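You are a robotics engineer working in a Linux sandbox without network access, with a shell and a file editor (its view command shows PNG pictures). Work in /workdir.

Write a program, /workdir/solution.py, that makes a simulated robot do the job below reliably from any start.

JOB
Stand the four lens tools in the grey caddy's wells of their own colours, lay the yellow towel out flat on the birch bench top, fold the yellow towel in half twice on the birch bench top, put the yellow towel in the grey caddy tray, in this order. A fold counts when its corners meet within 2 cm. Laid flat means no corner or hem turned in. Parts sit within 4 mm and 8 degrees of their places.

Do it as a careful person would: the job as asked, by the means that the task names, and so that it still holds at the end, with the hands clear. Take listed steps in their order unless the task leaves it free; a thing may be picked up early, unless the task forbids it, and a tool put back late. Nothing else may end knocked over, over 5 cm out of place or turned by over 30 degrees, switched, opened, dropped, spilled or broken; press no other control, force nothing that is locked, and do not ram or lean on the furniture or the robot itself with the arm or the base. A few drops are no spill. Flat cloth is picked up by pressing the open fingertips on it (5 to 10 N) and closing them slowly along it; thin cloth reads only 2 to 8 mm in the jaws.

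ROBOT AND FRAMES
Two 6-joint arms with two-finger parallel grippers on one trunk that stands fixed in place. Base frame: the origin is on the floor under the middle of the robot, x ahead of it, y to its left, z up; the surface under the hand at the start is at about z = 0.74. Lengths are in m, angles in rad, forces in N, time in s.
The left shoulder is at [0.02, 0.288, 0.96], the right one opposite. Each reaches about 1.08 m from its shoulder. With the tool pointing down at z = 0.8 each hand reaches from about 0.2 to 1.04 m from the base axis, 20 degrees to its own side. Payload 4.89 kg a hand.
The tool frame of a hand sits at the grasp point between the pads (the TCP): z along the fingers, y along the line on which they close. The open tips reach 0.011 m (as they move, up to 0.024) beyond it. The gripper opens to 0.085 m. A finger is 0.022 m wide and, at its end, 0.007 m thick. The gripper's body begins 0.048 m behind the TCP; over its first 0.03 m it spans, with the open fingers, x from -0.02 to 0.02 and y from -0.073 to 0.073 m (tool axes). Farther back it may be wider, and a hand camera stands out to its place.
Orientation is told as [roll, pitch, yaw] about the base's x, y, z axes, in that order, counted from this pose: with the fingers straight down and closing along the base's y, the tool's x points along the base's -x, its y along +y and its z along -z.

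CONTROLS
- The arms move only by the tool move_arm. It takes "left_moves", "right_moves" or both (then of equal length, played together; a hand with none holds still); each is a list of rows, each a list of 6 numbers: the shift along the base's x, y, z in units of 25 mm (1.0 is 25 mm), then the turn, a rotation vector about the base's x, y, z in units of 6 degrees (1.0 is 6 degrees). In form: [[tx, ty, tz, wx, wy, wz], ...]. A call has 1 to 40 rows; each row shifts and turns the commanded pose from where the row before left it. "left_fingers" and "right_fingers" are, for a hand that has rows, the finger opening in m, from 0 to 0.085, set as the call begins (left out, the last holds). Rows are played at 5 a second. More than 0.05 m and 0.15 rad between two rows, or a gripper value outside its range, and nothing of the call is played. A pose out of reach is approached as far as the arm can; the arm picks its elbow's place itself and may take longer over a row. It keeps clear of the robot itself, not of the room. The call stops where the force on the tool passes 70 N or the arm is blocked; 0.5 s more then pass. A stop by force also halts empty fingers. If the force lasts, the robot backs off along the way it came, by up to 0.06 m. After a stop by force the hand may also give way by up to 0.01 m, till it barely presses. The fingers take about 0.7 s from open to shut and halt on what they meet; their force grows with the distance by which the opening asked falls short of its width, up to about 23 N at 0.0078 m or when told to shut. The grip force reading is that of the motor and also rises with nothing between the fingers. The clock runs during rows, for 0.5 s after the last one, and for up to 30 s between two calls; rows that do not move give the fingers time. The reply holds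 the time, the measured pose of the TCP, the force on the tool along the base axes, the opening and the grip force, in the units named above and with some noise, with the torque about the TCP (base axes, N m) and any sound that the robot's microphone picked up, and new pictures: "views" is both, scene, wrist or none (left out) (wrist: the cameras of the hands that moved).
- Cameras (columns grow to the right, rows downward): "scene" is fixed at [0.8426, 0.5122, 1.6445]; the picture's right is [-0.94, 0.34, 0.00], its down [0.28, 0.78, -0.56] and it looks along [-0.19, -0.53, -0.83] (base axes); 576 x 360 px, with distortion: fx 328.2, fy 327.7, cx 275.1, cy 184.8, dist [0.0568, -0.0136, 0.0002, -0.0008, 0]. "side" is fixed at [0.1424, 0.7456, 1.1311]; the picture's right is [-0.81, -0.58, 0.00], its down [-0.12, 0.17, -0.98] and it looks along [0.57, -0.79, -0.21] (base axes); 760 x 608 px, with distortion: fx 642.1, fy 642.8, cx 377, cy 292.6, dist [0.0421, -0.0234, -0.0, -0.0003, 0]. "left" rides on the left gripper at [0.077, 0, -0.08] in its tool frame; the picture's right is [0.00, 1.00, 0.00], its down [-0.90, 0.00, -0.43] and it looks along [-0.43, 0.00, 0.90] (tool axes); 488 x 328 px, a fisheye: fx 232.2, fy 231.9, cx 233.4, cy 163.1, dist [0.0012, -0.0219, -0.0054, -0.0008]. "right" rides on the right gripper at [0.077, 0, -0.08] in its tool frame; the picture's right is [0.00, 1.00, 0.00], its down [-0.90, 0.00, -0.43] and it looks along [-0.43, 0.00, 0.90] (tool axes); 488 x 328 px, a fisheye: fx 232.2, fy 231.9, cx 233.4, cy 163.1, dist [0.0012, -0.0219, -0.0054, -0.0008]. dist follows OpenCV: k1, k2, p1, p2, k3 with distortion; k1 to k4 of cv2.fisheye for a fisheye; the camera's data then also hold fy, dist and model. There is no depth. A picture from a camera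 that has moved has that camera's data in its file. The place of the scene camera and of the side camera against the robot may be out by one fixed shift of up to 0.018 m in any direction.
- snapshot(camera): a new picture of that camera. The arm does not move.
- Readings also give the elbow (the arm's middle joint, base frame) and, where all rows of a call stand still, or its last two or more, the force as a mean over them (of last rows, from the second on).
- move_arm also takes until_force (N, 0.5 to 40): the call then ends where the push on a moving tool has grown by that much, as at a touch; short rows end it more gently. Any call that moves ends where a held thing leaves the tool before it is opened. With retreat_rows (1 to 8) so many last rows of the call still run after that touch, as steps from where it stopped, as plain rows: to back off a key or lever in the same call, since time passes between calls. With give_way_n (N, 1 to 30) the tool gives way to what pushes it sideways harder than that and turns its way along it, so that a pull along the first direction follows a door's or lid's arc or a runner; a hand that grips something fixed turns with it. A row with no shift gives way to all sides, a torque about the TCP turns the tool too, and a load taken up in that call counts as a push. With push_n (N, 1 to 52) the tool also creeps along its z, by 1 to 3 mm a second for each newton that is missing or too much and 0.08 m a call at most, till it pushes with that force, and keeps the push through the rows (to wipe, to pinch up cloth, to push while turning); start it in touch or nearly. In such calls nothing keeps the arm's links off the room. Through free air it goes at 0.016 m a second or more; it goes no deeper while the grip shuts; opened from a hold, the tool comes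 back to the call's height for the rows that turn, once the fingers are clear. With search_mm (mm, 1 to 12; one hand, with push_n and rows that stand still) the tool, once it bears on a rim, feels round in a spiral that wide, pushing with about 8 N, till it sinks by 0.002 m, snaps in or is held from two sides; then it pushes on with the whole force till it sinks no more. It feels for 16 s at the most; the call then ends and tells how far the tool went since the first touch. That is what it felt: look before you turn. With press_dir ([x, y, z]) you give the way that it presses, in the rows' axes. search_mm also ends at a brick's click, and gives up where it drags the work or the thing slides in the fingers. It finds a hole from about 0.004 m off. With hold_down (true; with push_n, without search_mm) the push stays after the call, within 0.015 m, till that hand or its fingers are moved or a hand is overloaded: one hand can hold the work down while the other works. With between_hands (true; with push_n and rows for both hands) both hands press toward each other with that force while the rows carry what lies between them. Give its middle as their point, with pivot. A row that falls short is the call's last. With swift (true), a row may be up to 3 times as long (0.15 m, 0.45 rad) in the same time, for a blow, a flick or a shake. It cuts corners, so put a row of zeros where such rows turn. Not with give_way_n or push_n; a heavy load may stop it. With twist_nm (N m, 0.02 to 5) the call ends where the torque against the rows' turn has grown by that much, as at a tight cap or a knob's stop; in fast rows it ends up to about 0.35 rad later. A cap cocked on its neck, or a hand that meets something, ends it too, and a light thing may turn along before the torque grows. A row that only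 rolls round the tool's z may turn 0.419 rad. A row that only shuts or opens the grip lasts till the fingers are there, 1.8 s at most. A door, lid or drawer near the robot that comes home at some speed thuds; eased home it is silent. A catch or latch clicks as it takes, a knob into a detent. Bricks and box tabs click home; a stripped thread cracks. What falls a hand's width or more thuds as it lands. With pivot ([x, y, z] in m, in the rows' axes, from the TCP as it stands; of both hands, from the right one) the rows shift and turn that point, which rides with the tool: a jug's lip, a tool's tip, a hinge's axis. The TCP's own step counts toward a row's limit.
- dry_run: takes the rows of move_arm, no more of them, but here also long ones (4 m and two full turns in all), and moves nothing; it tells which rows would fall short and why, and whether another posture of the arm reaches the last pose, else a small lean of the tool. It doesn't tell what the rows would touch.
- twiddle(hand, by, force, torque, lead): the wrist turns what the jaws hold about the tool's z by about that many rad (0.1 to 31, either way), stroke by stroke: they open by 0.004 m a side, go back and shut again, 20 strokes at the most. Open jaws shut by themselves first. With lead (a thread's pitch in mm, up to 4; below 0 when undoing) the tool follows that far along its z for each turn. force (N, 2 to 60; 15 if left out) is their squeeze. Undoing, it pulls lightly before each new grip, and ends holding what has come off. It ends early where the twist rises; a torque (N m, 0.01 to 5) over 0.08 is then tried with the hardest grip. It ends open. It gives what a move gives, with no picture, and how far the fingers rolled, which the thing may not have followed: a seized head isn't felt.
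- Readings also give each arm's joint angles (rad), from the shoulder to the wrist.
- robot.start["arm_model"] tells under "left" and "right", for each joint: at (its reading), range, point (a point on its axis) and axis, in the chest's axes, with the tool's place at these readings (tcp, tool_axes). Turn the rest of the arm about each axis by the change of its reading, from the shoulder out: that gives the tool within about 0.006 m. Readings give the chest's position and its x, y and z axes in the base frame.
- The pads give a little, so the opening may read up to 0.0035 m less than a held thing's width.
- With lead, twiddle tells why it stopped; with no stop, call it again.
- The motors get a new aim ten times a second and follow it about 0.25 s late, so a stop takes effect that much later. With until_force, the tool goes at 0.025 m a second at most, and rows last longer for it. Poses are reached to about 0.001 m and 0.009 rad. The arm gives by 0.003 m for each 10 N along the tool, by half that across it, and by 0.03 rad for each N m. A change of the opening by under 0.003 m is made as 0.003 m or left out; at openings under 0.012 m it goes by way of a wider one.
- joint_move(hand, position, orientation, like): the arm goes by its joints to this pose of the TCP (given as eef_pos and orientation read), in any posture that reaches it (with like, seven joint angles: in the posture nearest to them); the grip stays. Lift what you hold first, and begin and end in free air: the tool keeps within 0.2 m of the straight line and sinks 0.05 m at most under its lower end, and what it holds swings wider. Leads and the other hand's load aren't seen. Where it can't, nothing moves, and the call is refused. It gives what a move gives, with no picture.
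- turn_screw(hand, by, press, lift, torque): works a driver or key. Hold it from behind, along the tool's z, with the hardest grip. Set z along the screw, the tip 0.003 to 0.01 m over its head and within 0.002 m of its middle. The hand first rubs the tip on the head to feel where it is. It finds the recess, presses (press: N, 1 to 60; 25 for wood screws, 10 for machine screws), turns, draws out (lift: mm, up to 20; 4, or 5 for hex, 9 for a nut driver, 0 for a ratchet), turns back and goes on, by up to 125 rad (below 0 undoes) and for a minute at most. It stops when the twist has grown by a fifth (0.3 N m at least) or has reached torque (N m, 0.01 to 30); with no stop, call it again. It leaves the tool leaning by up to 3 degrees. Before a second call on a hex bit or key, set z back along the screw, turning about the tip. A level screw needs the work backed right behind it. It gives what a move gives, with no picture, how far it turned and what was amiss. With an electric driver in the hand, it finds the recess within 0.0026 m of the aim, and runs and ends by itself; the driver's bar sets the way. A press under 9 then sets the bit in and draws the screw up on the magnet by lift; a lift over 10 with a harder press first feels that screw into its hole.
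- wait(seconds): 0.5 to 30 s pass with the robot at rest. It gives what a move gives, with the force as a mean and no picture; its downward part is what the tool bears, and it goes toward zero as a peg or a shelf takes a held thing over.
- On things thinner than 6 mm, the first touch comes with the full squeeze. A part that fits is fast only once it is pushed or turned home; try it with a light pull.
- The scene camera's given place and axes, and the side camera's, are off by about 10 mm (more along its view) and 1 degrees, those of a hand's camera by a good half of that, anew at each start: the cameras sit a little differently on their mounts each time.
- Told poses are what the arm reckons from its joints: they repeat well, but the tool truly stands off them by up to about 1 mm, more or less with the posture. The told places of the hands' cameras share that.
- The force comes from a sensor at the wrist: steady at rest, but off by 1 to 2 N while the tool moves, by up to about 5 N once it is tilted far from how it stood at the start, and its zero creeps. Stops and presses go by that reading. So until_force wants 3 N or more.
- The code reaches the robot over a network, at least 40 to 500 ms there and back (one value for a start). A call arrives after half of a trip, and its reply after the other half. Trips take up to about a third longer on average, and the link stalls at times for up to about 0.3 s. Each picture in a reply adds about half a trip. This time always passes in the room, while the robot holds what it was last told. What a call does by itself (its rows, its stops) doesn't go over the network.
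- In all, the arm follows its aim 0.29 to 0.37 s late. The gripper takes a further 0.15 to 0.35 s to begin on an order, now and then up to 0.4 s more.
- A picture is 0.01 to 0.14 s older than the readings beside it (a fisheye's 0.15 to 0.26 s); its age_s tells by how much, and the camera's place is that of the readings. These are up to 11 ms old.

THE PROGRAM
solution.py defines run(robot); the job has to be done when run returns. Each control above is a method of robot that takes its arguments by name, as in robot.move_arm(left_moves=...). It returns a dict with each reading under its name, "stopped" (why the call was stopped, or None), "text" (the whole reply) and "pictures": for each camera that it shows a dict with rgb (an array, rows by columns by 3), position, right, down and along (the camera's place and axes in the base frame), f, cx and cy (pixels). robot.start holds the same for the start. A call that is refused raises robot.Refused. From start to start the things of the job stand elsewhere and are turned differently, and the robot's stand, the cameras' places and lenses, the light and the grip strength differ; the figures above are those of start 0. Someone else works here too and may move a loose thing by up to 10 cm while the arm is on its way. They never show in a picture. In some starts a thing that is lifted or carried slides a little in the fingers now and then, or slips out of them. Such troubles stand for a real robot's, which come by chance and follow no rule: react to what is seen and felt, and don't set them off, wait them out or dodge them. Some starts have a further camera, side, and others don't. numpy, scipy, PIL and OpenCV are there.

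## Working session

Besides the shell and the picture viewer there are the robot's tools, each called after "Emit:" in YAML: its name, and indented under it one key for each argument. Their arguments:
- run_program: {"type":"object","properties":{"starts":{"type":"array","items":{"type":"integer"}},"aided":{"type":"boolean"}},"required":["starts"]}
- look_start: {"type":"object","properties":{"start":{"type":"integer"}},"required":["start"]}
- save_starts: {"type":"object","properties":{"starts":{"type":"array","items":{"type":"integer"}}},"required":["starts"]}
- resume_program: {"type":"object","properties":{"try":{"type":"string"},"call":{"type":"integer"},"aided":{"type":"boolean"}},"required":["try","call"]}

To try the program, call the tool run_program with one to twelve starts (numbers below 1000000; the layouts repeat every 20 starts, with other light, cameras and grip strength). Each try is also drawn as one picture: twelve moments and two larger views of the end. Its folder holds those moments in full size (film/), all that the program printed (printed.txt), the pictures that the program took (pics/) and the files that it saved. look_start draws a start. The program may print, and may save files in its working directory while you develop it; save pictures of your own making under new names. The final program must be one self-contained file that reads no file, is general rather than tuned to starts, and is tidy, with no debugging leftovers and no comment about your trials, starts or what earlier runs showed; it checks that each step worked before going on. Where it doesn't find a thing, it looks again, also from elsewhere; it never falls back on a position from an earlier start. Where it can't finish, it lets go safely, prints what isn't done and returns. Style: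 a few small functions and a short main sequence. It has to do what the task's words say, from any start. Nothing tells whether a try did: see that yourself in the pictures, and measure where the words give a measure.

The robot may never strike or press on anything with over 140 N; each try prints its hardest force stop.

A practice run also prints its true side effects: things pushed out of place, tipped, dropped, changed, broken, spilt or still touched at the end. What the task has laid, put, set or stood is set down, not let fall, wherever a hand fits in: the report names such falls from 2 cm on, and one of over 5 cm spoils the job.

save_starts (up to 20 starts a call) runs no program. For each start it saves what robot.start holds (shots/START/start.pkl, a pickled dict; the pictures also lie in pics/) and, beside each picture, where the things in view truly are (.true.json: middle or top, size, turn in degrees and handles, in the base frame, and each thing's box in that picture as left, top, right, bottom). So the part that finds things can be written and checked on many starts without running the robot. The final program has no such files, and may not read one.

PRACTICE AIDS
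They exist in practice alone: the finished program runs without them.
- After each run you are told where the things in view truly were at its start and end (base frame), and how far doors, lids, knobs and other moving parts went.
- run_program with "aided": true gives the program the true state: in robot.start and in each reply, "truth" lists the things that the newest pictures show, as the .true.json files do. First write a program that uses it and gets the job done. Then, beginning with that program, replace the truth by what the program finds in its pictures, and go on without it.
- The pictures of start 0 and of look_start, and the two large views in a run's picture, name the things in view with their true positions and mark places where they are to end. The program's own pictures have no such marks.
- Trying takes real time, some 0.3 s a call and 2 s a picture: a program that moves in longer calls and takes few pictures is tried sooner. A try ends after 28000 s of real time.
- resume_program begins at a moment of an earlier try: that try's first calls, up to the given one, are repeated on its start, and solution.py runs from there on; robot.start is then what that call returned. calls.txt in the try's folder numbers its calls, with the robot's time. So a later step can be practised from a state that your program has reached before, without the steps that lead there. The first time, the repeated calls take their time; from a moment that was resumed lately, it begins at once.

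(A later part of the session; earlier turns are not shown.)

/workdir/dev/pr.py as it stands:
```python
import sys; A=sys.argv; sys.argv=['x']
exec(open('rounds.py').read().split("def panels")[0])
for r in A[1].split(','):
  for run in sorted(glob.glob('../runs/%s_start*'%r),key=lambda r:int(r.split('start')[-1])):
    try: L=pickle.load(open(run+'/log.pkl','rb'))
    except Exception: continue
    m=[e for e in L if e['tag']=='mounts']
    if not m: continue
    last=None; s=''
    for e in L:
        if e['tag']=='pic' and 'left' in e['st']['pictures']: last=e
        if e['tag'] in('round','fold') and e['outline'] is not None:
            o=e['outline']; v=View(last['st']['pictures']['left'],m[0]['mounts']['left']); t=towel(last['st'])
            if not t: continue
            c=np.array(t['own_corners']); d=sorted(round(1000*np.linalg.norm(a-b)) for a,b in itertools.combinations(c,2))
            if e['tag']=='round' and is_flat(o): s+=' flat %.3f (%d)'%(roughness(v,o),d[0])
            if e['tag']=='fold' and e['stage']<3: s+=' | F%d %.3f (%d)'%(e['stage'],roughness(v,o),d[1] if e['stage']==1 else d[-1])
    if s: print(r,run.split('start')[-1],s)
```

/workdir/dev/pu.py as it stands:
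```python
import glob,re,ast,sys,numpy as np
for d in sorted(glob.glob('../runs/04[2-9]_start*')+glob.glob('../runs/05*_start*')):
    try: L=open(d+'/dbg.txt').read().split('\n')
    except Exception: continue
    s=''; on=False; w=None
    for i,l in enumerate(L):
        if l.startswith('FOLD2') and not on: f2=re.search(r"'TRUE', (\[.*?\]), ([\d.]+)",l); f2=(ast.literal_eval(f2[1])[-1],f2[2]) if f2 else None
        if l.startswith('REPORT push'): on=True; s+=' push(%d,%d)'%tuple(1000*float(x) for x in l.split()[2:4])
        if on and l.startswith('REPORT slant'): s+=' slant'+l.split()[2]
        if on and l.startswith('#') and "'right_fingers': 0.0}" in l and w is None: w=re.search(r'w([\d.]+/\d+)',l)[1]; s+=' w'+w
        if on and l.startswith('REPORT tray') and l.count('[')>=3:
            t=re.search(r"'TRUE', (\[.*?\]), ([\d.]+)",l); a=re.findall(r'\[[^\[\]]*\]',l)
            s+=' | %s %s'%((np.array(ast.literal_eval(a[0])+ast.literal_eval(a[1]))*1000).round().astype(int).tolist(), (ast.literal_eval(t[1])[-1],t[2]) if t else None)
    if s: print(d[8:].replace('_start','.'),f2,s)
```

Emit:
run_program:
  starts: [170,171,172,173,174,175,176,177,178,179,188,189]
  aided: true

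```text
start 170: the program ran to its end; ended at 758 s after 309 calls; force stops 0; side effects: none; picture: runs/054_start170/film.png
truly, at the start (base frame, m): blue spray bottle middle [0.482, -0.062, 0.787], turned -42.0 degrees; red blower middle [0.512, -0.243, 0.796], turned -138.0 degrees; green swab tube middle [0.581, -0.303, 0.78], turned 119.0 degrees; orange brush middle [0.521, -0.114, 0.781], turned -93.0 degrees; yellow towel middle [0.641, 0.178, 0.757], its own corners [[0.675, 0.184, 0.741], [0.739, 0.126, 0.746], [0.539, 0.121, 0.741], [0.573, 0.253, 0.741]], 29% lying open; birch bench top top [0.802, 0.35, 0.74], turned -90.0 degrees; grey caddy tray top [0.745, -0.15, 0.744], turned -90.0 degrees; grey caddy middle [0.717, -0.15, 0.753], turned -90.0 degrees; teal t-shirt middle [0.691, 0.563, 0.784], its own corners (two of the hem, then the upper outer ends) [[0.598, 0.555, 0.743], [0.702, 0.581, 0.742], [0.611, 0.434, 0.752], [0.623, 0.622, 0.741]], the middle of its top edge [0.802, 0.531, 0.745], 12% lying open
truly, at the end (base frame, m): blue spray bottle middle [0.604, -0.065, 0.791], turned -42.0 degrees; red blower middle [0.603, -0.127, 0.8], turned -94.0 degrees; green swab tube middle [0.604, -0.186, 0.784], turned 149.0 degrees; orange brush middle [0.604, -0.237, 0.785], turned -48.0 degrees; yellow towel middle [0.6, 0.144, 0.757], its own corners [[0.67, 0.171, 0.75], [0.638, 0.207, 0.747], [0.596, 0.236, 0.746], [0.605, 0.265, 0.745]], 22% lying open; birch bench top top [0.802, 0.35, 0.74], turned -90.0 degrees; grey caddy tray top [0.745, -0.15, 0.744], turned -90.0 degrees; teal t-shirt middle [0.692, 0.563, 0.784], its own corners (two of the hem, then the upper outer ends) [[0.598, 0.555, 0.743],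 [0.702, 0.581, 0.742], [0.615, 0.428, 0.75], [0.623, 0.622, 0.741]], the middle of its top edge [0.802, 0.531, 0.745], 12% lying open
Not done: the towel (the towel could not be laid flat).

start 171: the program ran to its end; ended at 432 s after 197 calls; force stops 0; side effects: none; picture: runs/054_start171/film.png
truly, at the start (base frame, m): blue spray bottle middle [0.567, -0.275, 0.787], turned -147.0 degrees; red blower middle [0.552, -0.123, 0.796], turned -146.0 degrees; green swab tube middle [0.56, -0.367, 0.78], turned 118.0 degrees; orange brush middle [0.576, -0.215, 0.781], turned -69.0 degrees; yellow towel middle [0.66, 0.115, 0.758], its own corners [[0.68, 0.129, 0.741], [0.761, 0.083, 0.744], [0.555, 0.069, 0.741], [0.585, 0.177, 0.742]], 25% lying open; birch bench top top [0.852, 0.25, 0.74], turned -90.0 degrees; grey caddy tray top [0.795, -0.25, 0.744], turned -90.0 degrees; grey caddy middle [0.767, -0.25, 0.753], turned -90.0 degrees; teal t-shirt middle [0.742, 0.463, 0.784], its own corners (two of the hem, then the upper outer ends) [[0.648, 0.455, 0.743], [0.752, 0.481, 0.742], [0.661, 0.334, 0.752], [0.673, 0.522, 0.741]], the middle of its top edge [0.852, 0.431, 0.745], 12% lying open
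truly, at the end (base frame, m): blue spray bottle middle [0.654, -0.165, 0.791], turned -147.0 degrees; red blower middle [0.655, -0.224, 0.8], turned 169.0 degrees; green swab tube middle [0.655, -0.285, 0.784], turned 163.0 degrees; orange brush middle [0.655, -0.337, 0.785], turned -68.0 degrees; yellow towel middle [0.801, -0.247, 0.748], its own corners [[0.874, -0.17, 0.748], [0.872, -0.168, 0.75], [0.876, -0.178, 0.745], [0.873, -0.172, 0.746]], 25% lying open; birch bench top top [0.852, 0.25, 0.74], turned -90.0 degrees; grey caddy tray top [0.796, -0.25, 0.744], turned -90.0 degrees; teal t-shirt middle [0.742, 0.463, 0.784], its own corners (two of the hem, then the upper outer ends) [[0.648, 0.455, 0.743], [0.752, 0.481, 0.742], [0.663, 0.33, 0.751], [0.673, 0.522, 0.741]], the middle of its top edge [0.852, 0.431, 0.745], 12% lying open; folded teal t-shirt middle [0.733, 0.746, 0.769], turned -89.0 degrees; grey caddy middle [0.767, -0.25, 0.753], turned -90.0 degrees; folded teal t-shirt middle [0.75, 0.751, 0.749], turned -91.0 degrees

start 172: the program ran to its end; ended at 615 s after 232 calls; force stops 0; side effects: none; picture: runs/054_start172/film.png
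truly, at the start (base frame, m): blue spray bottle middle [0.636, -0.338, 0.787], turned -2.0 degrees; red blower middle [0.602, -0.072, 0.796], turned -89.0 degrees; green swab tube middle [0.633, -0.249, 0.78], turned -162.0 degrees; orange brush middle [0.624, -0.15, 0.781], turned -59.0 degrees; yellow towel middle [0.742, 0.198, 0.759], its own corners [[0.767, 0.215, 0.741], [0.849, 0.204, 0.758], [0.697, 0.101, 0.741], [0.665, 0.23, 0.742]], 24% lying open; birch bench top top [0.903, 0.3, 0.74], turned -90.0 degrees; grey caddy tray top [0.845, -0.2, 0.744], turned -90.0 degrees; grey caddy middle [0.817, -0.2, 0.753], turned -90.0 degrees
truly, at the end (base frame, m): blue spray bottle middle [0.704, -0.116, 0.791], turned -2.0 degrees; red blower middle [0.704, -0.177, 0.8], turned -45.0 degrees; green swab tube middle [0.705, -0.236, 0.784], turned -117.0 degrees; orange brush middle [0.704, -0.287, 0.785], turned -59.0 degrees; yellow towel middle [0.847, -0.198, 0.749], its own corners [[0.921, -0.128, 0.747], [0.919, -0.127, 0.746], [0.917, -0.126, 0.745], [0.92, -0.127, 0.748]], 25% lying open; birch bench top top [0.903, 0.3, 0.74], turned -90.0 degrees; grey caddy tray top [0.845, -0.2, 0.744], turned -90.0 degrees; teal t-shirt middle [0.792, 0.512, 0.784], its own corners (two of the hem, then the upper outer ends) [[0.698, 0.505, 0.743], [0.802, 0.531, 0.742], [0.714, 0.379, 0.751], [0.723, 0.572, 0.741]], the middle of its top edge [0.902, 0.481, 0.745], 12% lying open

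start 173: the program ran to its end; ended at 443 s after 201 calls; force stops 0; side effects: none; picture: runs/054_start173/film.png
truly, at the start (base frame, m): blue spray bottle middle [0.558, -0.304, 0.787], turned 125.0 degrees; red blower middle [0.545, 0.035, 0.796], turned 28.0 degrees; green swab tube middle [0.626, -0.359, 0.78], turned -171.0 degrees; orange brush middle [0.547, -0.11, 0.781], turned -106.0 degrees; yellow towel middle [0.677, 0.148, 0.76], its own corners [[0.706, 0.153, 0.741], [0.783, 0.115, 0.749], [0.581, 0.117, 0.741], [0.59, 0.189, 0.741]], 27% lying open; birch bench top top [0.853, 0.3, 0.74], turned -90.0 degrees; grey caddy tray top [0.795, -0.2, 0.744], turned -90.0 degrees; grey caddy middle [0.767, -0.2, 0.753], turned -90.0 degrees; teal t-shirt middle [0.742, 0.513, 0.784], its own corners (two of the hem, then the upper outer ends) [[0.648, 0.505, 0.743], [0.752, 0.531, 0.742], [0.661, 0.384, 0.752], [0.673, 0.572, 0.741]], the middle of its top edge [0.852, 0.481, 0.745], 12% lying open
truly, at the end (base frame, m): blue spray bottle middle [0.654, -0.115, 0.791], turned 124.0 degrees; red blower middle [0.655, -0.175, 0.8], turned 73.0 degrees; green swab tube middle [0.655, -0.236, 0.784], turned 144.0 degrees; orange brush middle [0.654, -0.288, 0.785], turned -91.0 degrees; yellow towel middle [0.799, -0.196, 0.748], its own corners [[0.87, -0.119, 0.748], [0.87, -0.118, 0.752], [0.871, -0.125, 0.745], [0.871, -0.119, 0.746]], 26% lying open; birch bench top top [0.853, 0.3, 0.74], turned -90.0 degrees; grey caddy tray top [0.795, -0.2, 0.744], turned -90.0 degrees; teal t-shirt middle [0.742, 0.512, 0.784], its own corners (two of the hem, then the upper outer ends) [[0.648, 0.505, 0.743], [0.752, 0.531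, 0.742], [0.664, 0.379, 0.752], [0.673, 0.572, 0.741]], the middle of its top edge [0.852, 0.481, 0.745], 12% lying open

start 174: the program ran to its end; ended at 417 s after 185 calls; force stops 0; side effects: none; picture: runs/054_start174/film.png
truly, at the start (base frame, m): blue spray bottle middle [0.629, -0.335, 0.787], turned 26.0 degrees; red blower middle [0.588, -0.146, 0.796], turned -107.0 degrees; green swab tube middle [0.638, -0.419, 0.78], turned -53.0 degrees; orange brush middle [0.618, -0.242, 0.781], turned -84.0 degrees; yellow towel middle [0.813, -0.007, 0.758], its own corners [[0.84, 0.01, 0.741], [0.925, -0.008, 0.766], [0.756, -0.092, 0.741], [0.688, 0.024, 0.742]], 31% lying open; birch bench top top [0.902, 0.2, 0.74], turned -90.0 degrees; grey caddy tray top [0.845, -0.3, 0.744], turned -90.0 degrees; grey caddy middle [0.817, -0.3, 0.753], turned -90.0 degrees; teal t-shirt middle [0.792, 0.413, 0.784], its own corners (two of the hem, then the upper outer ends) [[0.698, 0.405, 0.743], [0.802, 0.431, 0.742], [0.711, 0.284, 0.752], [0.723, 0.472, 0.741]], the middle of its top edge [0.902, 0.381, 0.745], 12% lying open
truly, at the end (base frame, m): blue spray bottle middle [0.702, -0.217, 0.791], turned 26.0 degrees; red blower middle [0.704, -0.277, 0.8], turned -61.0 degrees; green swab tube middle [0.703, -0.337, 0.784], turned -98.0 degrees; orange brush middle [0.703, -0.389, 0.785], turned -84.0 degrees; yellow towel middle [0.845, -0.314, 0.748], its own corners [[0.919, -0.239, 0.752], [0.919, -0.24, 0.749], [0.917, -0.239, 0.746], [0.917, -0.243, 0.745]], 25% lying open; birch bench top top [0.902, 0.2, 0.74], turned -90.0 degrees; grey caddy tray top [0.845, -0.3, 0.744], turned -90.0 degrees; teal t-shirt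 middle [0.792, 0.413, 0.784], its own corners (two of the hem, then the upper outer ends) [[0.698, 0.405, 0.743], [0.802, 0.431, 0.742], [0.714, 0.279, 0.752], [0.723, 0.472, 0.741]], the middle of its top edge [0.902, 0.381, 0.745], 12% lying open; folded teal t-shirt middle [0.783, 0.696, 0.769], turned -89.0 degrees; folded teal t-shirt middle [0.8, 0.701, 0.749], turned -91.0 degrees; grey caddy middle [0.816, -0.3, 0.753], turned -90.0 degrees

start 175: the program ran to its end; ended at 386 s after 174 calls; force stops 0; side effects: none; picture: runs/054_start175/film.png
truly, at the start (base frame, m): blue spray bottle middle [0.539, 0.073, 0.787], turned 121.0 degrees; red blower middle [0.566, -0.055, 0.796], turned -99.0 degrees; green swab tube middle [0.547, -0.256, 0.78], turned -64.0 degrees; orange brush middle [0.588, -0.157, 0.781], turned -117.0 degrees; yellow towel middle [0.761, 0.135, 0.757], its own corners [[0.784, 0.139, 0.741], [0.867, 0.099, 0.743], [0.645, 0.084, 0.741], [0.645, 0.186, 0.742]], 29% lying open; birch bench top top [0.852, 0.35, 0.74], turned -90.0 degrees; grey caddy tray top [0.795, -0.15, 0.744], turned -90.0 degrees; teal t-shirt middle [0.742, 0.563, 0.784], its own corners (two of the hem, then the upper outer ends) [[0.648, 0.555, 0.743], [0.752, 0.581, 0.742], [0.661, 0.434, 0.752], [0.673, 0.622, 0.741]], the middle of its top edge [0.852, 0.531, 0.745], 12% lying open; grey caddy middle [0.767, -0.15, 0.753], turned -90.0 degrees
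truly, at the end (base frame, m): blue spray bottle middle [0.654, -0.065, 0.791], turned 121.0 degrees; red blower middle [0.655, -0.126, 0.8], turned -144.0 degrees; green swab tube middle [0.655, -0.185, 0.784], turned -109.0 degrees; orange brush middle [0.654, -0.237, 0.785], turned -117.0 degrees; yellow towel middle [0.793, -0.15, 0.748], its own corners [[0.868, -0.077, 0.753], [0.866, -0.076, 0.751], [0.86, -0.076, 0.748], [0.861, -0.081, 0.745]], 26% lying open; birch bench top top [0.852, 0.35, 0.74], turned -90.0 degrees; grey caddy tray top [0.795, -0.15, 0.744], turned -90.0 degrees; teal t-shirt middle [0.742, 0.562, 0.784], its own corners (two of the hem, then the upper outer ends) [[0.648, 0.555, 0.743], [0.752, 0.581, 0.742], [0.666, 0.425, 0.75], [0.673, 0.622, 0.741]], the middle of its top edge [0.852, 0.531, 0.745], 12% lying open

start 176: the program ran to its end; ended at 424 s after 178 calls; force stops 0; side effects: none; picture: runs/054_start176/film.png
truly, at the start (base frame, m): blue spray bottle middle [0.528, -0.285, 0.787], turned 103.0 degrees; red blower middle [0.563, -0.186, 0.796], turned -171.0 degrees; green swab tube middle [0.556, -0.423, 0.78], turned -49.0 degrees; orange brush middle [0.574, -0.278, 0.781], turned -81.0 degrees; yellow towel middle [0.747, 0.037, 0.758], its own corners [[0.779, 0.071, 0.741], [0.858, 0.046, 0.755], [0.679, -0.035, 0.741], [0.65, 0.106, 0.742]], 32% lying open; birch bench top top [0.852, 0.2, 0.74], turned -90.0 degrees; grey caddy tray top [0.795, -0.3, 0.744], turned -90.0 degrees; grey caddy middle [0.767, -0.3, 0.753], turned -90.0 degrees; teal t-shirt middle [0.742, 0.413, 0.784], its own corners (two of the hem, then the upper outer ends) [[0.648, 0.405, 0.743],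 [0.752, 0.431, 0.742], [0.661, 0.284, 0.752], [0.673, 0.472, 0.741]], the middle of its top edge [0.852, 0.381, 0.745], 12% lying open
truly, at the end (base frame, m): blue spray bottle middle [0.654, -0.216, 0.791], turned 103.0 degrees; red blower middle [0.654, -0.277, 0.8], turned -125.0 degrees; green swab tube middle [0.655, -0.336, 0.784], turned -94.0 degrees; orange brush middle [0.653, -0.388, 0.785], turned -81.0 degrees; yellow towel middle [0.797, -0.315, 0.748], its own corners [[0.869, -0.237, 0.75], [0.871, -0.241, 0.748], [0.871, -0.241, 0.746], [0.873, -0.244, 0.745]], 26% lying open; birch bench top top [0.852, 0.2, 0.74], turned -90.0 degrees; grey caddy tray top [0.795, -0.3, 0.744], turned -90.0 degrees; teal t-shirt middle [0.742, 0.413, 0.784], its own corners (two of the hem, then the upper outer ends) [[0.648, 0.405, 0.743], [0.752, 0.431, 0.742], [0.663, 0.28, 0.751], [0.673, 0.472, 0.741]], the middle of its top edge [0.852, 0.381, 0.745], 12% lying open; folded teal t-shirt middle [0.733, 0.696, 0.769], turned -89.0 degrees; grey caddy middle [0.767, -0.3, 0.753], turned -90.0 degrees; folded teal t-shirt middle [0.75, 0.701, 0.749], turned -91.0 degrees

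start 177: the program ran to its end; ended at 389 s after 176 calls; force stops 0; side effects: none; picture: runs/054_start177/film.png
truly, at the start (base frame, m): blue spray bottle middle [0.62, -0.241, 0.787], turned -90.0 degrees; red blower middle [0.626, -0.1, 0.796], turned -94.0 degrees; green swab tube middle [0.611, -0.304, 0.78], turned 60.0 degrees; orange brush middle [0.639, -0.165, 0.781], turned -110.0 degrees; yellow towel middle [0.707, 0.178, 0.757], its own corners [[0.732, 0.197, 0.741], [0.818, 0.189, 0.748], [0.632, 0.133, 0.741], [0.561, 0.205, 0.746]], 31% lying open; birch bench top top [0.903, 0.3, 0.74], turned -90.0 degrees; grey caddy tray top [0.845, -0.2, 0.744], turned -90.0 degrees; grey caddy middle [0.817, -0.2, 0.753], turned -90.0 degrees; teal t-shirt middle [0.792, 0.513, 0.784], its own corners (two of the hem, then the upper outer ends) [[0.698, 0.505, 0.743], [0.802, 0.531, 0.742], [0.711, 0.384, 0.752], [0.723, 0.572, 0.741]], the middle of its top edge [0.902, 0.481, 0.745], 12% lying open
truly, at the end (base frame, m): blue spray bottle middle [0.704, -0.117, 0.791], turned -89.0 degrees; red blower middle [0.703, -0.176, 0.8], turned -49.0 degrees; green swab tube middle [0.704, -0.237, 0.784], turned 75.0 degrees; orange brush middle [0.704, -0.289, 0.785], turned -111.0 degrees; yellow towel middle [0.845, -0.216, 0.749], its own corners [[0.92, -0.149, 0.749], [0.922, -0.144, 0.746], [0.923, -0.149, 0.745], [0.919, -0.147, 0.75]], 24% lying open; birch bench top top [0.903, 0.3, 0.74], turned -90.0 degrees; grey caddy tray top [0.845, -0.2, 0.744], turned -90.0 degrees; teal t-shirt middle [0.792, 0.513, 0.784], its own corners (two of the hem, then the upper outer ends) [[0.698, 0.505, 0.743], [0.802, 0.531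, 0.742], [0.711, 0.384, 0.752], [0.723, 0.572, 0.741]], the middle of its top edge [0.902, 0.481, 0.745], 12% lying open

start 178: the program ran to its end; ended at 660 s after 291 calls; force stops 0; side effects: none; picture: runs/054_start178/film.png
truly, at the start (base frame, m): blue spray bottle middle [0.447, -0.237, 0.787], turned 105.0 degrees; red blower middle [0.459, -0.072, 0.796], turned 54.0 degrees; green swab tube middle [0.541, -0.351, 0.78], turned -100.0 degrees; orange brush middle [0.473, -0.162, 0.781], turned -114.0 degrees; yellow towel middle [0.582, 0.198, 0.756], its own corners [[0.618, 0.196, 0.741], [0.672, 0.136, 0.745], [0.499, 0.199, 0.741], [0.46, 0.272, 0.741]], 32% lying open; birch bench top top [0.753, 0.3, 0.74], turned -90.0 degrees; grey caddy tray top [0.695, -0.2, 0.744], turned -90.0 degrees; grey caddy middle [0.667, -0.2, 0.753], turned -90.0 degrees; teal t-shirt middle [0.642, 0.513, 0.784], its own corners (two of the hem, then the upper outer ends) [[0.548, 0.505, 0.743], [0.652, 0.531, 0.742], [0.561, 0.384, 0.752], [0.573, 0.572, 0.741]], the middle of its top edge [0.752, 0.481, 0.745], 12% lying open
truly, at the end (base frame, m): blue spray bottle middle [0.555, -0.115, 0.791], turned 104.0 degrees; red blower middle [0.555, -0.176, 0.8], turned 99.0 degrees; green swab tube middle [0.555, -0.235, 0.784], turned -84.0 degrees; orange brush middle [0.554, -0.288, 0.785], turned -85.0 degrees; yellow towel middle [0.699, -0.194, 0.748], its own corners [[0.769, -0.124, 0.745], [0.772, -0.119, 0.748], [0.774, -0.12, 0.746], [0.769, -0.116, 0.745]], 25% lying open; birch bench top top [0.753, 0.3, 0.74], turned -90.0 degrees; grey caddy tray top [0.695, -0.2, 0.744], turned -90.0 degrees; teal t-shirt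 middle [0.642, 0.513, 0.784], its own corners (two of the hem, then the upper outer ends) [[0.548, 0.505, 0.743], [0.652, 0.531, 0.742], [0.563, 0.381, 0.752], [0.573, 0.572, 0.741]], the middle of its top edge [0.752, 0.481, 0.745], 12% lying open; folded teal t-shirt middle [0.634, 0.796, 0.769], turned -89.0 degrees; grey caddy middle [0.667, -0.2, 0.753], turned -90.0 degrees; folded teal t-shirt middle [0.651, 0.801, 0.749], turned -91.0 degrees

start 179: the program ran to its end; ended at 461 s after 191 calls; force stops 0; side effects: none; picture: runs/054_start179/film.png
truly, at the start (base frame, m): blue spray bottle middle [0.574, -0.162, 0.787], turned -99.0 degrees; red blower middle [0.561, -0.027, 0.796], turned -90.0 degrees; green swab tube middle [0.59, -0.261, 0.78], turned -160.0 degrees; orange brush middle [0.593, -0.111, 0.781], turned -78.0 degrees; yellow towel middle [0.72, 0.178, 0.76], its own corners [[0.748, 0.201, 0.741], [0.843, 0.174, 0.76], [0.631, 0.149, 0.741], [0.636, 0.214, 0.741]], 27% lying open; birch bench top top [0.852, 0.35, 0.74], turned -90.0 degrees; grey caddy tray top [0.795, -0.15, 0.744], turned -90.0 degrees; grey caddy middle [0.767, -0.15, 0.753], turned -90.0 degrees; teal t-shirt middle [0.742, 0.563, 0.784], its own corners (two of the hem, then the upper outer ends) [[0.648, 0.555, 0.743], [0.752, 0.581, 0.742], [0.661, 0.434, 0.752], [0.673, 0.622, 0.741]], the middle of its top edge [0.852, 0.531, 0.745], 12% lying open
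truly, at the end (base frame, m): blue spray bottle middle [0.655, -0.066, 0.791], turned -100.0 degrees; red blower middle [0.654, -0.127, 0.8], turned -45.0 degrees; green swab tube middle [0.655, -0.185, 0.784], turned 141.0 degrees; orange brush middle [0.654, -0.239, 0.785], turned -78.0 degrees; yellow towel middle [0.796, -0.146, 0.749], its own corners [[0.87, -0.067, 0.751], [0.864, -0.083, 0.745], [0.864, -0.073, 0.745], [0.872, -0.068, 0.745]], 25% lying open; birch bench top top [0.852, 0.35, 0.74], turned -90.0 degrees; grey caddy tray top [0.795, -0.15, 0.744], turned -90.0 degrees; teal t-shirt middle [0.742, 0.562, 0.784], its own corners (two of the hem, then the upper outer ends) [[0.648, 0.555, 0.743], [0.752, 0.581, 0.742], [0.667, 0.422, 0.75], [0.673, 0.622, 0.741]], the middle of its top edge [0.852, 0.531, 0.745], 12% lying open

start 188: the program ran to its end; ended at 865 s after 337 calls; force stops 0; side effects: none; picture: runs/054_start188/film.png
truly, at the start (base frame, m): blue spray bottle middle [0.616, -0.183, 0.787], turned 16.0 degrees; red blower middle [0.58, 0.147, 0.796], turned 15.0 degrees; green swab tube middle [0.636, -0.287, 0.78], turned -158.0 degrees; orange brush middle [0.598, -0.082, 0.781], turned -56.0 degrees; yellow towel middle [0.769, 0.212, 0.759], its own corners [[0.795, 0.225, 0.745], [0.88, 0.221, 0.757], [0.708, 0.121, 0.741], [0.648, 0.191, 0.741]], 26% lying open; birch bench top top [0.902, 0.35, 0.74], turned -90.0 degrees; grey caddy tray top [0.845, -0.15, 0.744], turned -90.0 degrees; grey caddy middle [0.817, -0.15, 0.753], turned -90.0 degrees; teal t-shirt middle [0.792, 0.563, 0.784], its own corners (two of the hem, then the upper outer ends) [[0.698, 0.555, 0.743], [0.802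, 0.581, 0.742], [0.711, 0.434, 0.752], [0.723, 0.622, 0.741]], the middle of its top edge [0.902, 0.531, 0.745], 12% lying open
truly, at the end (base frame, m): blue spray bottle middle [0.704, -0.066, 0.791], turned 15.0 degrees; red blower middle [0.704, -0.125, 0.8], turned -31.0 degrees; green swab tube middle [0.705, -0.186, 0.784], turned 158.0 degrees; orange brush middle [0.705, -0.238, 0.785], turned -56.0 degrees; yellow towel middle [0.858, -0.141, 0.75], its own corners [[0.935, -0.063, 0.747], [0.936, -0.065, 0.746], [0.937, -0.066, 0.745], [0.942, -0.101, 0.749]], 27% lying open; birch bench top top [0.902, 0.35, 0.74], turned -90.0 degrees; grey caddy tray top [0.845, -0.15, 0.744], turned -90.0 degrees; teal t-shirt middle [0.792, 0.562, 0.784], its own corners (two of the hem, then the upper outer ends) [[0.698, 0.555, 0.743], [0.802, 0.581, 0.742], [0.715, 0.428, 0.751], [0.723, 0.622, 0.741]], the middle of its top edge [0.902, 0.531, 0.745], 12% lying open
Not done: the towel (the towel could not be laid flat).

start 189: the program ran to its end; ended at 759 s after 282 calls; force stops 0; side effects: none; picture: runs/054_start189/film.png
truly, at the start (base frame, m): blue spray bottle middle [0.629, -0.163, 0.787], turned 62.0 degrees; red blower middle [0.636, -0.045, 0.796], turned 4.0 degrees; green swab tube middle [0.669, -0.275, 0.78], turned -94.0 degrees; orange brush middle [0.646, -0.097, 0.781], turned -94.0 degrees; yellow towel middle [0.849, 0.174, 0.756], its own corners [[0.881, 0.179, 0.741], [0.942, 0.126, 0.746], [0.766, 0.16, 0.741], [0.747, 0.224, 0.741]], 28% lying open; birch bench top top [0.952, 0.3, 0.74], turned -90.0 degrees; grey caddy tray top [0.895, -0.2, 0.744], turned -90.0 degrees; grey caddy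 middle [0.867, -0.2, 0.753], turned -90.0 degrees
truly, at the end (base frame, m): blue spray bottle middle [0.754, -0.117, 0.791], turned 62.0 degrees; red blower middle [0.755, -0.176, 0.8], turned -40.0 degrees; green swab tube middle [0.755, -0.237, 0.784], turned -49.0 degrees; orange brush middle [0.754, -0.288, 0.785], turned -94.0 degrees; yellow towel middle [0.743, 0.11, 0.744], its own corners [[0.895, 0.187, 0.745], [0.897, 0.186, 0.741], [0.592, 0.18, 0.722], [0.608, 0.171, 0.742]], 49% lying open; birch bench top top [0.952, 0.3, 0.74], turned -90.0 degrees; grey caddy tray top [0.895, -0.2, 0.744], turned -90.0 degrees; teal t-shirt middle [0.842, 0.513, 0.784], its own corners (two of the hem, then the upper outer ends) [[0.748, 0.505, 0.743], [0.852, 0.531, 0.742], [0.761, 0.384, 0.752], [0.773, 0.572, 0.741]], the middle of its top edge [0.952, 0.481, 0.745], 12% lying open
Not done: the towel (the towel could not be laid flat).
```

```bash
cd /workdir/dev; python3 st.py 054 | cut -c1-230; sed -i 's/is_flat(o)/is_flat(v,o)/' pr.py; python3 tr2.py 054; python3 pu.py | grep ^054; grep -h -o "'hang': [0-9.]*" ../runs/054_*/dbg.txt | uniq -c | tr '\n' ' '
```

```text
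170:  o... g. b. r... feet(1 1 2 1) 0.28 D 0.38 D 0.30 D 0.28 D 0.46 miss D 0.59 D 0.68 D 0.86 1.00*
     FOLD1 t=498 sides 157 308 159 311 gaps 4 0 3 5 [9, 24], 0.751 0 {}
     FOLD2 t=531 sides 158 156 158 162 gaps 5 2 3 3 [4, 7, 10, 15, 18, 19], 0.76 0 {}
     feet(1 3 2 0) tray [-0.0895, -0.0873] [0.0746, 0.0801] ('TRUE', [6, 9, 15, 21, 22, 28], 0.768)
     FOLD2 t=586 sides 169 151 156 158 gaps 6 5 2 5 [6, 9, 15, 21, 22, 28], 0.768 0 {}
     0.26 GIVEUP the towel could not be laid flat
171:  o. g.... b. r. feet(1 3 2 1) 0.24 D 0.56 D 0.69 miss D 0.81 1.01* 1.02*
     FOLD1 t=334 sides 158 318 160 308 gaps 1 1 3 4 [7, 25], 0.755 0 {}
     FOLD2 t=364 sides 159 161 161 163 gaps 4 3 3 2 [2, 4, 4, 4, 6, 8], 0.757 0 {}
     feet(1 2 2 1) tray [-0.0806, -0.0802] [0.0817, 0.0837] ('TRUE', [4, 4, 6, 7, 10, 12], 0.76)
     FOLD2 t=415 sides 159 157 161 157 gaps 2 1 2 4 [4, 4, 6, 7, 10, 12], 0.76 0 {}
     tray [-0.0803, -0.0814] [0.0807, 0.0804] ('TRUE', [3, 3, 6, 7, 9, 12], 0.759) feet(1 3 1 0)
172:  o. g. b. r. feet(2 3 3 0) 0.23 D 0.29 D 0.39 0.25 D 0.44 miss D 0.53 D 0.73 1.01*
     FOLD1 t=496 sides 158 320 158 313 gaps 2 3 4 4 [7, 13], 0.754 0 {}
     FOLD2 t=534 sides 160 162 161 158 gaps 5 1 4 2 [4, 4, 7, 8, 11, 14], 0.765 0 {}
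     feet(1 3 2 0) tray [-0.086, -0.0818] [0.0809, 0.0829] ('TRUE', [2, 6, 8, 8, 9, 12], 0.761)
     FOLD2 t=595 sides 158 156 161 158 gaps 3 2 3 4 [2, 6, 8, 8, 9, 12], 0.761 0 {}
     tray [-0.0854, -0.0827] [0.0807, 0.0773] ('TRUE', [2, 2, 2, 2, 4, 5], 0.764) feet(1 3 2 1)
173:  o... g. b. r. feet(1 3 2 1) 0.26 D 0.64 D 0.67 miss D 0.79 1.00 1.02*
     FOLD1 t=346 sides 158 318 160 311 gaps 2 1 2 7 [8, 31], 0.76 0 {}
     FOLD2 t=376 sides 158 160 161 161 gaps 2 2 3 5 [4, 5, 5, 26, 27, 30], 0.769 0 {}
     feet(1 2 2 1) tray [-0.0847, -0.0803] [0.0826, 0.0854] ('TRUE', [2, 4, 6, 7, 9, 12], 0.76)
     FOLD2 t=426 sides 160 158 160 157 gaps 2 3 2 3 [2, 4, 6, 7, 9, 12], 0.76 0 {}
     tray [-0.0834, -0.0825] [0.0821, 0.0796] ('TRUE', [2, 4, 6, 6, 7, 10], 0.759) feet(1 3 1 1)
174:  o... g... b. r. feet(1 2 2 1) 0.31 D 0.69 D 0.74 1.00 1.01*
     FOLD1 t=314 sides 160 310 158 318 gaps 3 1 4 6 [7, 13], 0.752 0 {}
     FOLD2 t=347 sides 162 162 159 166 gaps 7 2 2 2 [3, 6, 6, 6, 8, 8], 0.757 0 {}
     feet(1 3 1 1) tray [-0.0858, -0.0958] [0.0774, 0.0637] ('TRUE', [2, 3, 4, 5, 5, 7], 0.763)
     FOLD2 t=400 sides 156 158 152 160 gaps 4 3 1 4 [2, 3, 4, 5, 5, 7], 0.763 0 {}
     tray [-0.0855, -0.0967] [0.0779, 0.0605] ('TRUE', [3, 4, 4, 5, 6, 8], 0.762) feet(1 3 2 1)
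175:  o. g. b. r.. feet(1 3 2 1) 0.28 D 0.63 D 0.76 1.00* 1.00*
     FOLD1 t=287 sides 158 318 159 304 gaps 2 2 6 6 [4, 5], 0.753 0 {}
     FOLD2 t=318 sides 162 157 157 162 gaps 4 2 2 2 [3, 4, 5, 6, 6, 8], 0.755 0 {}
     feet(2 3 2 1) tray [-0.0895, -0.0782] [0.0748, 0.0858] ('TRUE', [3, 6, 8, 16, 17, 18], 0.767)
     FOLD2 t=368 sides 159 154 161 162 gaps 4 3 2 5 [3, 6, 8, 16, 17, 18], 0.767 0 {}
     tray [-0.0893, -0.0818] [0.0747, 0.08] ('TRUE', [3, 6, 7, 9, 9, 11], 0.766) feet(1 3 2 1)
176:  o. g. b. r. feet(2 3 3 0) 0.31 D 0.77 0.97 1.00 1.02*
     FOLD1 t=317 sides 159 312 159 311 gaps 7 9 6 3 [2, 8], 0.759 0 {}
     FOLD2 t=349 sides 161 158 159 158 gaps 5 2 2 3 [3, 4, 5, 5, 7, 9], 0.756 0 {}
     feet(2 3 2 1) tray [-0.0846, -0.0949] [0.0782, 0.0674] ('TRUE', [2, 5, 6, 6, 7, 12], 0.762)
     FOLD2 t=406 sides 160 157 155 158 gaps 5 1 1 4 [2, 5, 6, 6, 7, 12], 0.762 0 {}
     tray [-0.0853, -0.097] [0.0779, 0.063] ('TRUE', [2, 4, 5, 5, 6, 9], 0.762) feet(2 4 2 0)
177:  o. g... b. r. feet(2 2 1 0) 0.30 D 0.57 D 0.75 1.00* 1.00*
     FOLD1 t=291 sides 157 314 160 314 gaps 7 2 3 6 [5, 16], 0.756 0 {}
     FOLD2 t=322 sides 158 161 162 155 gaps 1 3 3 4 [4, 5, 7, 8, 10, 10], 0.762 0 {}
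     feet(1 2 1 0) tray [-0.0858, -0.0939] [0.076, 0.062] ('TRUE', [3, 4, 4, 7, 8, 10], 0.77)
     FOLD2 t=372 sides 146 156 154 156 gaps 2 1 2 3 [3, 4, 4, 7, 8, 10], 0.77 0 {}
     tray [-0.0862, -0.095] [0.0766, 0.0608] ('TRUE', [2, 5, 5, 6, 6, 7], 0.77) feet(1 2 1 0)
178:  o... g. b. r. feet(0 2 2 1) 0.31 D 0.39 miss D 0.59 D 0.74 0.88 D 0.96 1.00 1.00 miss D 0.82 1.01* 1.02 1.02* 1.02*
     FOLD1 t=555 sides 158 320 161 314 gaps 0 2 1 7 [14, 14], 0.754 0 {}
     FOLD2 t=588 sides 163 158 161 164 gaps 8 1 2 2 [4, 22, 23, 24, 29, 30], 0.766 0 {}
     feet(0 3 2 1) tray [-0.0843, -0.0769] [0.0799, 0.0847] ('TRUE', [4, 5, 5, 6, 6, 7], 0.764)
     FOLD2 t=641 sides 159 158 158 159 gaps 4 6 1 5 [4, 5, 5, 6, 6, 7], 0.764 0 {}
     tray [-0.0841, -0.0777] [0.08, 0.0826] ('TRUE', [3, 5, 6, 6, 7, 8], 0.764) feet(0 2 2 1)
179:  o. b. r. g. feet(1 2 2 1) 0.26 D 0.52 D 0.47 D 0.84 0.99 1.01*
     FOLD1 t=354 sides 157 312 158 312 gaps 4 2 1 5 [11, 29], 0.765 0 {}
     FOLD2 t=388 sides 158 156 160 156 gaps 1 1 2 3 [4, 8, 9, 9, 10, 15], 0.756 0 {}
     feet(1 3 2 1) tray [-0.0844, -0.077] [0.0767, 0.0882] ('TRUE', [4, 9, 10, 18, 22, 24], 0.772)
     FOLD2 t=442 sides 161 152 160 162 gaps 4 3 2 5 [4, 9, 10, 18, 22, 24], 0.772 0 {}
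     tray [-0.0844, -0.0777] [0.0783, 0.0839] ('TRUE', [6, 9, 10, 10, 17, 18], 0.771) feet(1 2 2 1)
188:  o. g. b. r. feet(1 4 2 0) 0.24 D 0.52 D 0.41 D 0.39 D 0.45 miss D 0.27 D 0.17 D 0.15 D 0.17 D 0.23 D 0.44 miss D 0.66 D 0.78 0.99 1.00*
     FOLD1 t=766 sides 156 319 159 309 gaps 3 1 2 4 [8, 13], 0.753 0 {}
     FOLD2 t=802 sides 160 161 161 157 gaps 3 2 5 2 [3, 5, 5, 8, 9, 9], 0.759 0 {}
     feet(0 4 2 0) tray [-0.0755, -0.0857] [0.0947, 0.0969] ('TRUE', [2, 2, 4, 36, 37, 39], 0.772)
     FOLD2 t=860 sides 170 157 155 164 gaps 10 7 0 4 [2, 2, 4, 36, 37, 39], 0.772 0 {}
     GIVEUP the towel could not be laid flat
189:  o... g. b. r... feet(1 4 2 1) 0.28 0.30 D 0.28 D 0.19 D 0.19 D 0.17 D 0.19 D 0.24 D 0.57 D 0.77 1.00 1.00 miss D 0.82 1.01 1.02*
     FOLD1 t=752 sides 162 322 148 294 gaps 5 4 5 3 [5, 27], 0.767 0 {}
     GIVEUP the towel could not be laid flat
054 170  F2 [-5  6  3 -3] pushed [39 25 -7  8] T [-25 -17   3  -3] g28 L168
054 171  F2 [ 4  1 -1  1] pushed [16  7 -2  2] T [-10  -4   0   0] g12 L158 T [-9 -3  1 -1] g12 L157
054 172  F2 [10  5 -1  1] pushed [12  6 -1  1] T [-8 -1 -1  1] g12 L157 T [ 2  1  1 -1] g5 L147
054 173  F2 [-6  3  1  0] pushed [81 66 -1  1] T [-9 -3  1 -1] g12 L159 T [-7 -1  1 -1] g10 L155
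054 174  F2 [3 7 1 0] pushed [13  4 -5  5] T [-4  2  1 -1] g7 L156 T [-4  1  1 -1] g8 L152
054 175  F2 [-5  3  0 -1] pushed [25  4 -1  2] T [-16   0  -1   1] g18 L159 T [-5  1 -1  1] g11 L150
054 176  F2 [-4  1  3 -3] pushed [13  5  0  0] T [-8 -3  3 -3] g12 L160 T [-5 -2  2 -2] g9 L155
054 177  F2 [ 4  1 -2  2] pushed [16 11 -6  6] T [-5 -2  0  0] g10 L145 T [-1  4  1 -1] g7 L138
054 178  F2 [11 21  0  0] pushed [26 21 -1  1] T [-3  3  1 -1] g7 L159 T [-5  3  1 -1] g8 L156
054 179  F2 [-7  2  1 -1] pushed [16  9 -2  2] T [-22  -4  -1   1] g24 L160 T [-16  -5   1  -1] g18 L151
054 188  F2 [-2  2  2 -2] pushed [15 16  0  1] T [-37  -2   1  -1] g39 L170
054.170 (19, '0.76')  push(74,29) push(0,-23) slant46 w0.0132/39 | [-90, -87, 75, 80] (28, '0.768')
054.171 (8, '0.757')  push(56,15) push(0,-24) slant58 w0.0044/39 | [-81, -80, 82, 84] (12, '0.76') | [-80, -81, 81, 80] (12, '0.759')
054.172 (14, '0.765')  push(60,21) push(3,-25) slant58 w0.0079/41 | [-86, -82, 81, 83] (12, '0.761') | [-85, -83, 81, 77] (5, '0.764')
054.173 (30, '0.769')  push(59,19) push(1,-23) slant58 w0.0044/33 | [-85, -80, 83, 85] (12, '0.76') | [-83, -82, 82, 80] (10, '0.759')
054.174 (8, '0.757')  push(77,28) push(2,-20) slant58 w0.0068/40 | [-86, -96, 77, 64] (7, '0.763') | [-86, -97, 78, 60] (8, '0.762')
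054.175 (8, '0.755')  push(62,25) push(2,-18) slant58 w0.0032/40 | [-90, -78, 75, 86] (18, '0.767') | [-89, -82, 75, 80] (11, '0.766')
054.176 (9, '0.756')  push(64,20) push(-1,-18) slant58 w0.0076/21 | [-85, -95, 78, 67] (12, '0.762') | [-85, -97, 78, 63] (9, '0.762')
054.177 (10, '0.762')  push(56,12) push(-3,-21) slant58 w0.0046/44 | [-86, -94, 76, 62] (10, '0.77') | [-86, -95, 77, 61] (7, '0.77')
054.178 (30, '0.766')  push(60,20) push(6,-27) slant38 w0.0053/28 | [-84, -77, 80, 85] (7, '0.764') | [-84, -78, 80, 83] (8, '0.764')
054.179 (15, '0.756')  push(46,11) push(-2,-21) slant58 w0.0132/21 | [-84, -77, 77, 88] (24, '0.772') | [-84, -78, 78, 84] (18, '0.771')
054.188 (9, '0.759')  push(64,30) push(5,-25) slant58 w0.0039/40 | [-76, -86, 95, 97] (39, '0.772')
     13 'hang': 0.042      29 'hang': 0.035       8 'hang': 0.042       8 'hang': 0.035      16 'hang': 0.042      59 'hang': 0.035 
```

```bash
cd /workdir/dev; python3 rounds.py 054 170,172,188,189 0.8 11; for s in 170 188 189; do grep -h "run-up" ../runs/054_start$s/dbg.txt | sed 's/.*run-up .//; s/, 0.0. half//' | tr '\n' ';'; echo; done
```

```text
0.23 0.1484;0.23 0.0918;0.23 0.1198;0.23 0.1227;0.23 0.102;0.23 0.1046;0.23 0.0878;
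0.18 0.1263;0.17 0.1146;0.17 0.1035;0.15 0.0847;0.18 0.129;0.15 0.083;0.16 0.0859;0.15 0.0826;0.15 0.0698;0.19 0.1256;0.17 0.1081;0.17 0.1038;
0.16 0.1231;0.15 0.1024;0.14 0.088;0.15 0.104;0.14 0.0862;0.17 0.1136;0.14 0.0845;0.16 0.1122;0.16 0.1168;
```

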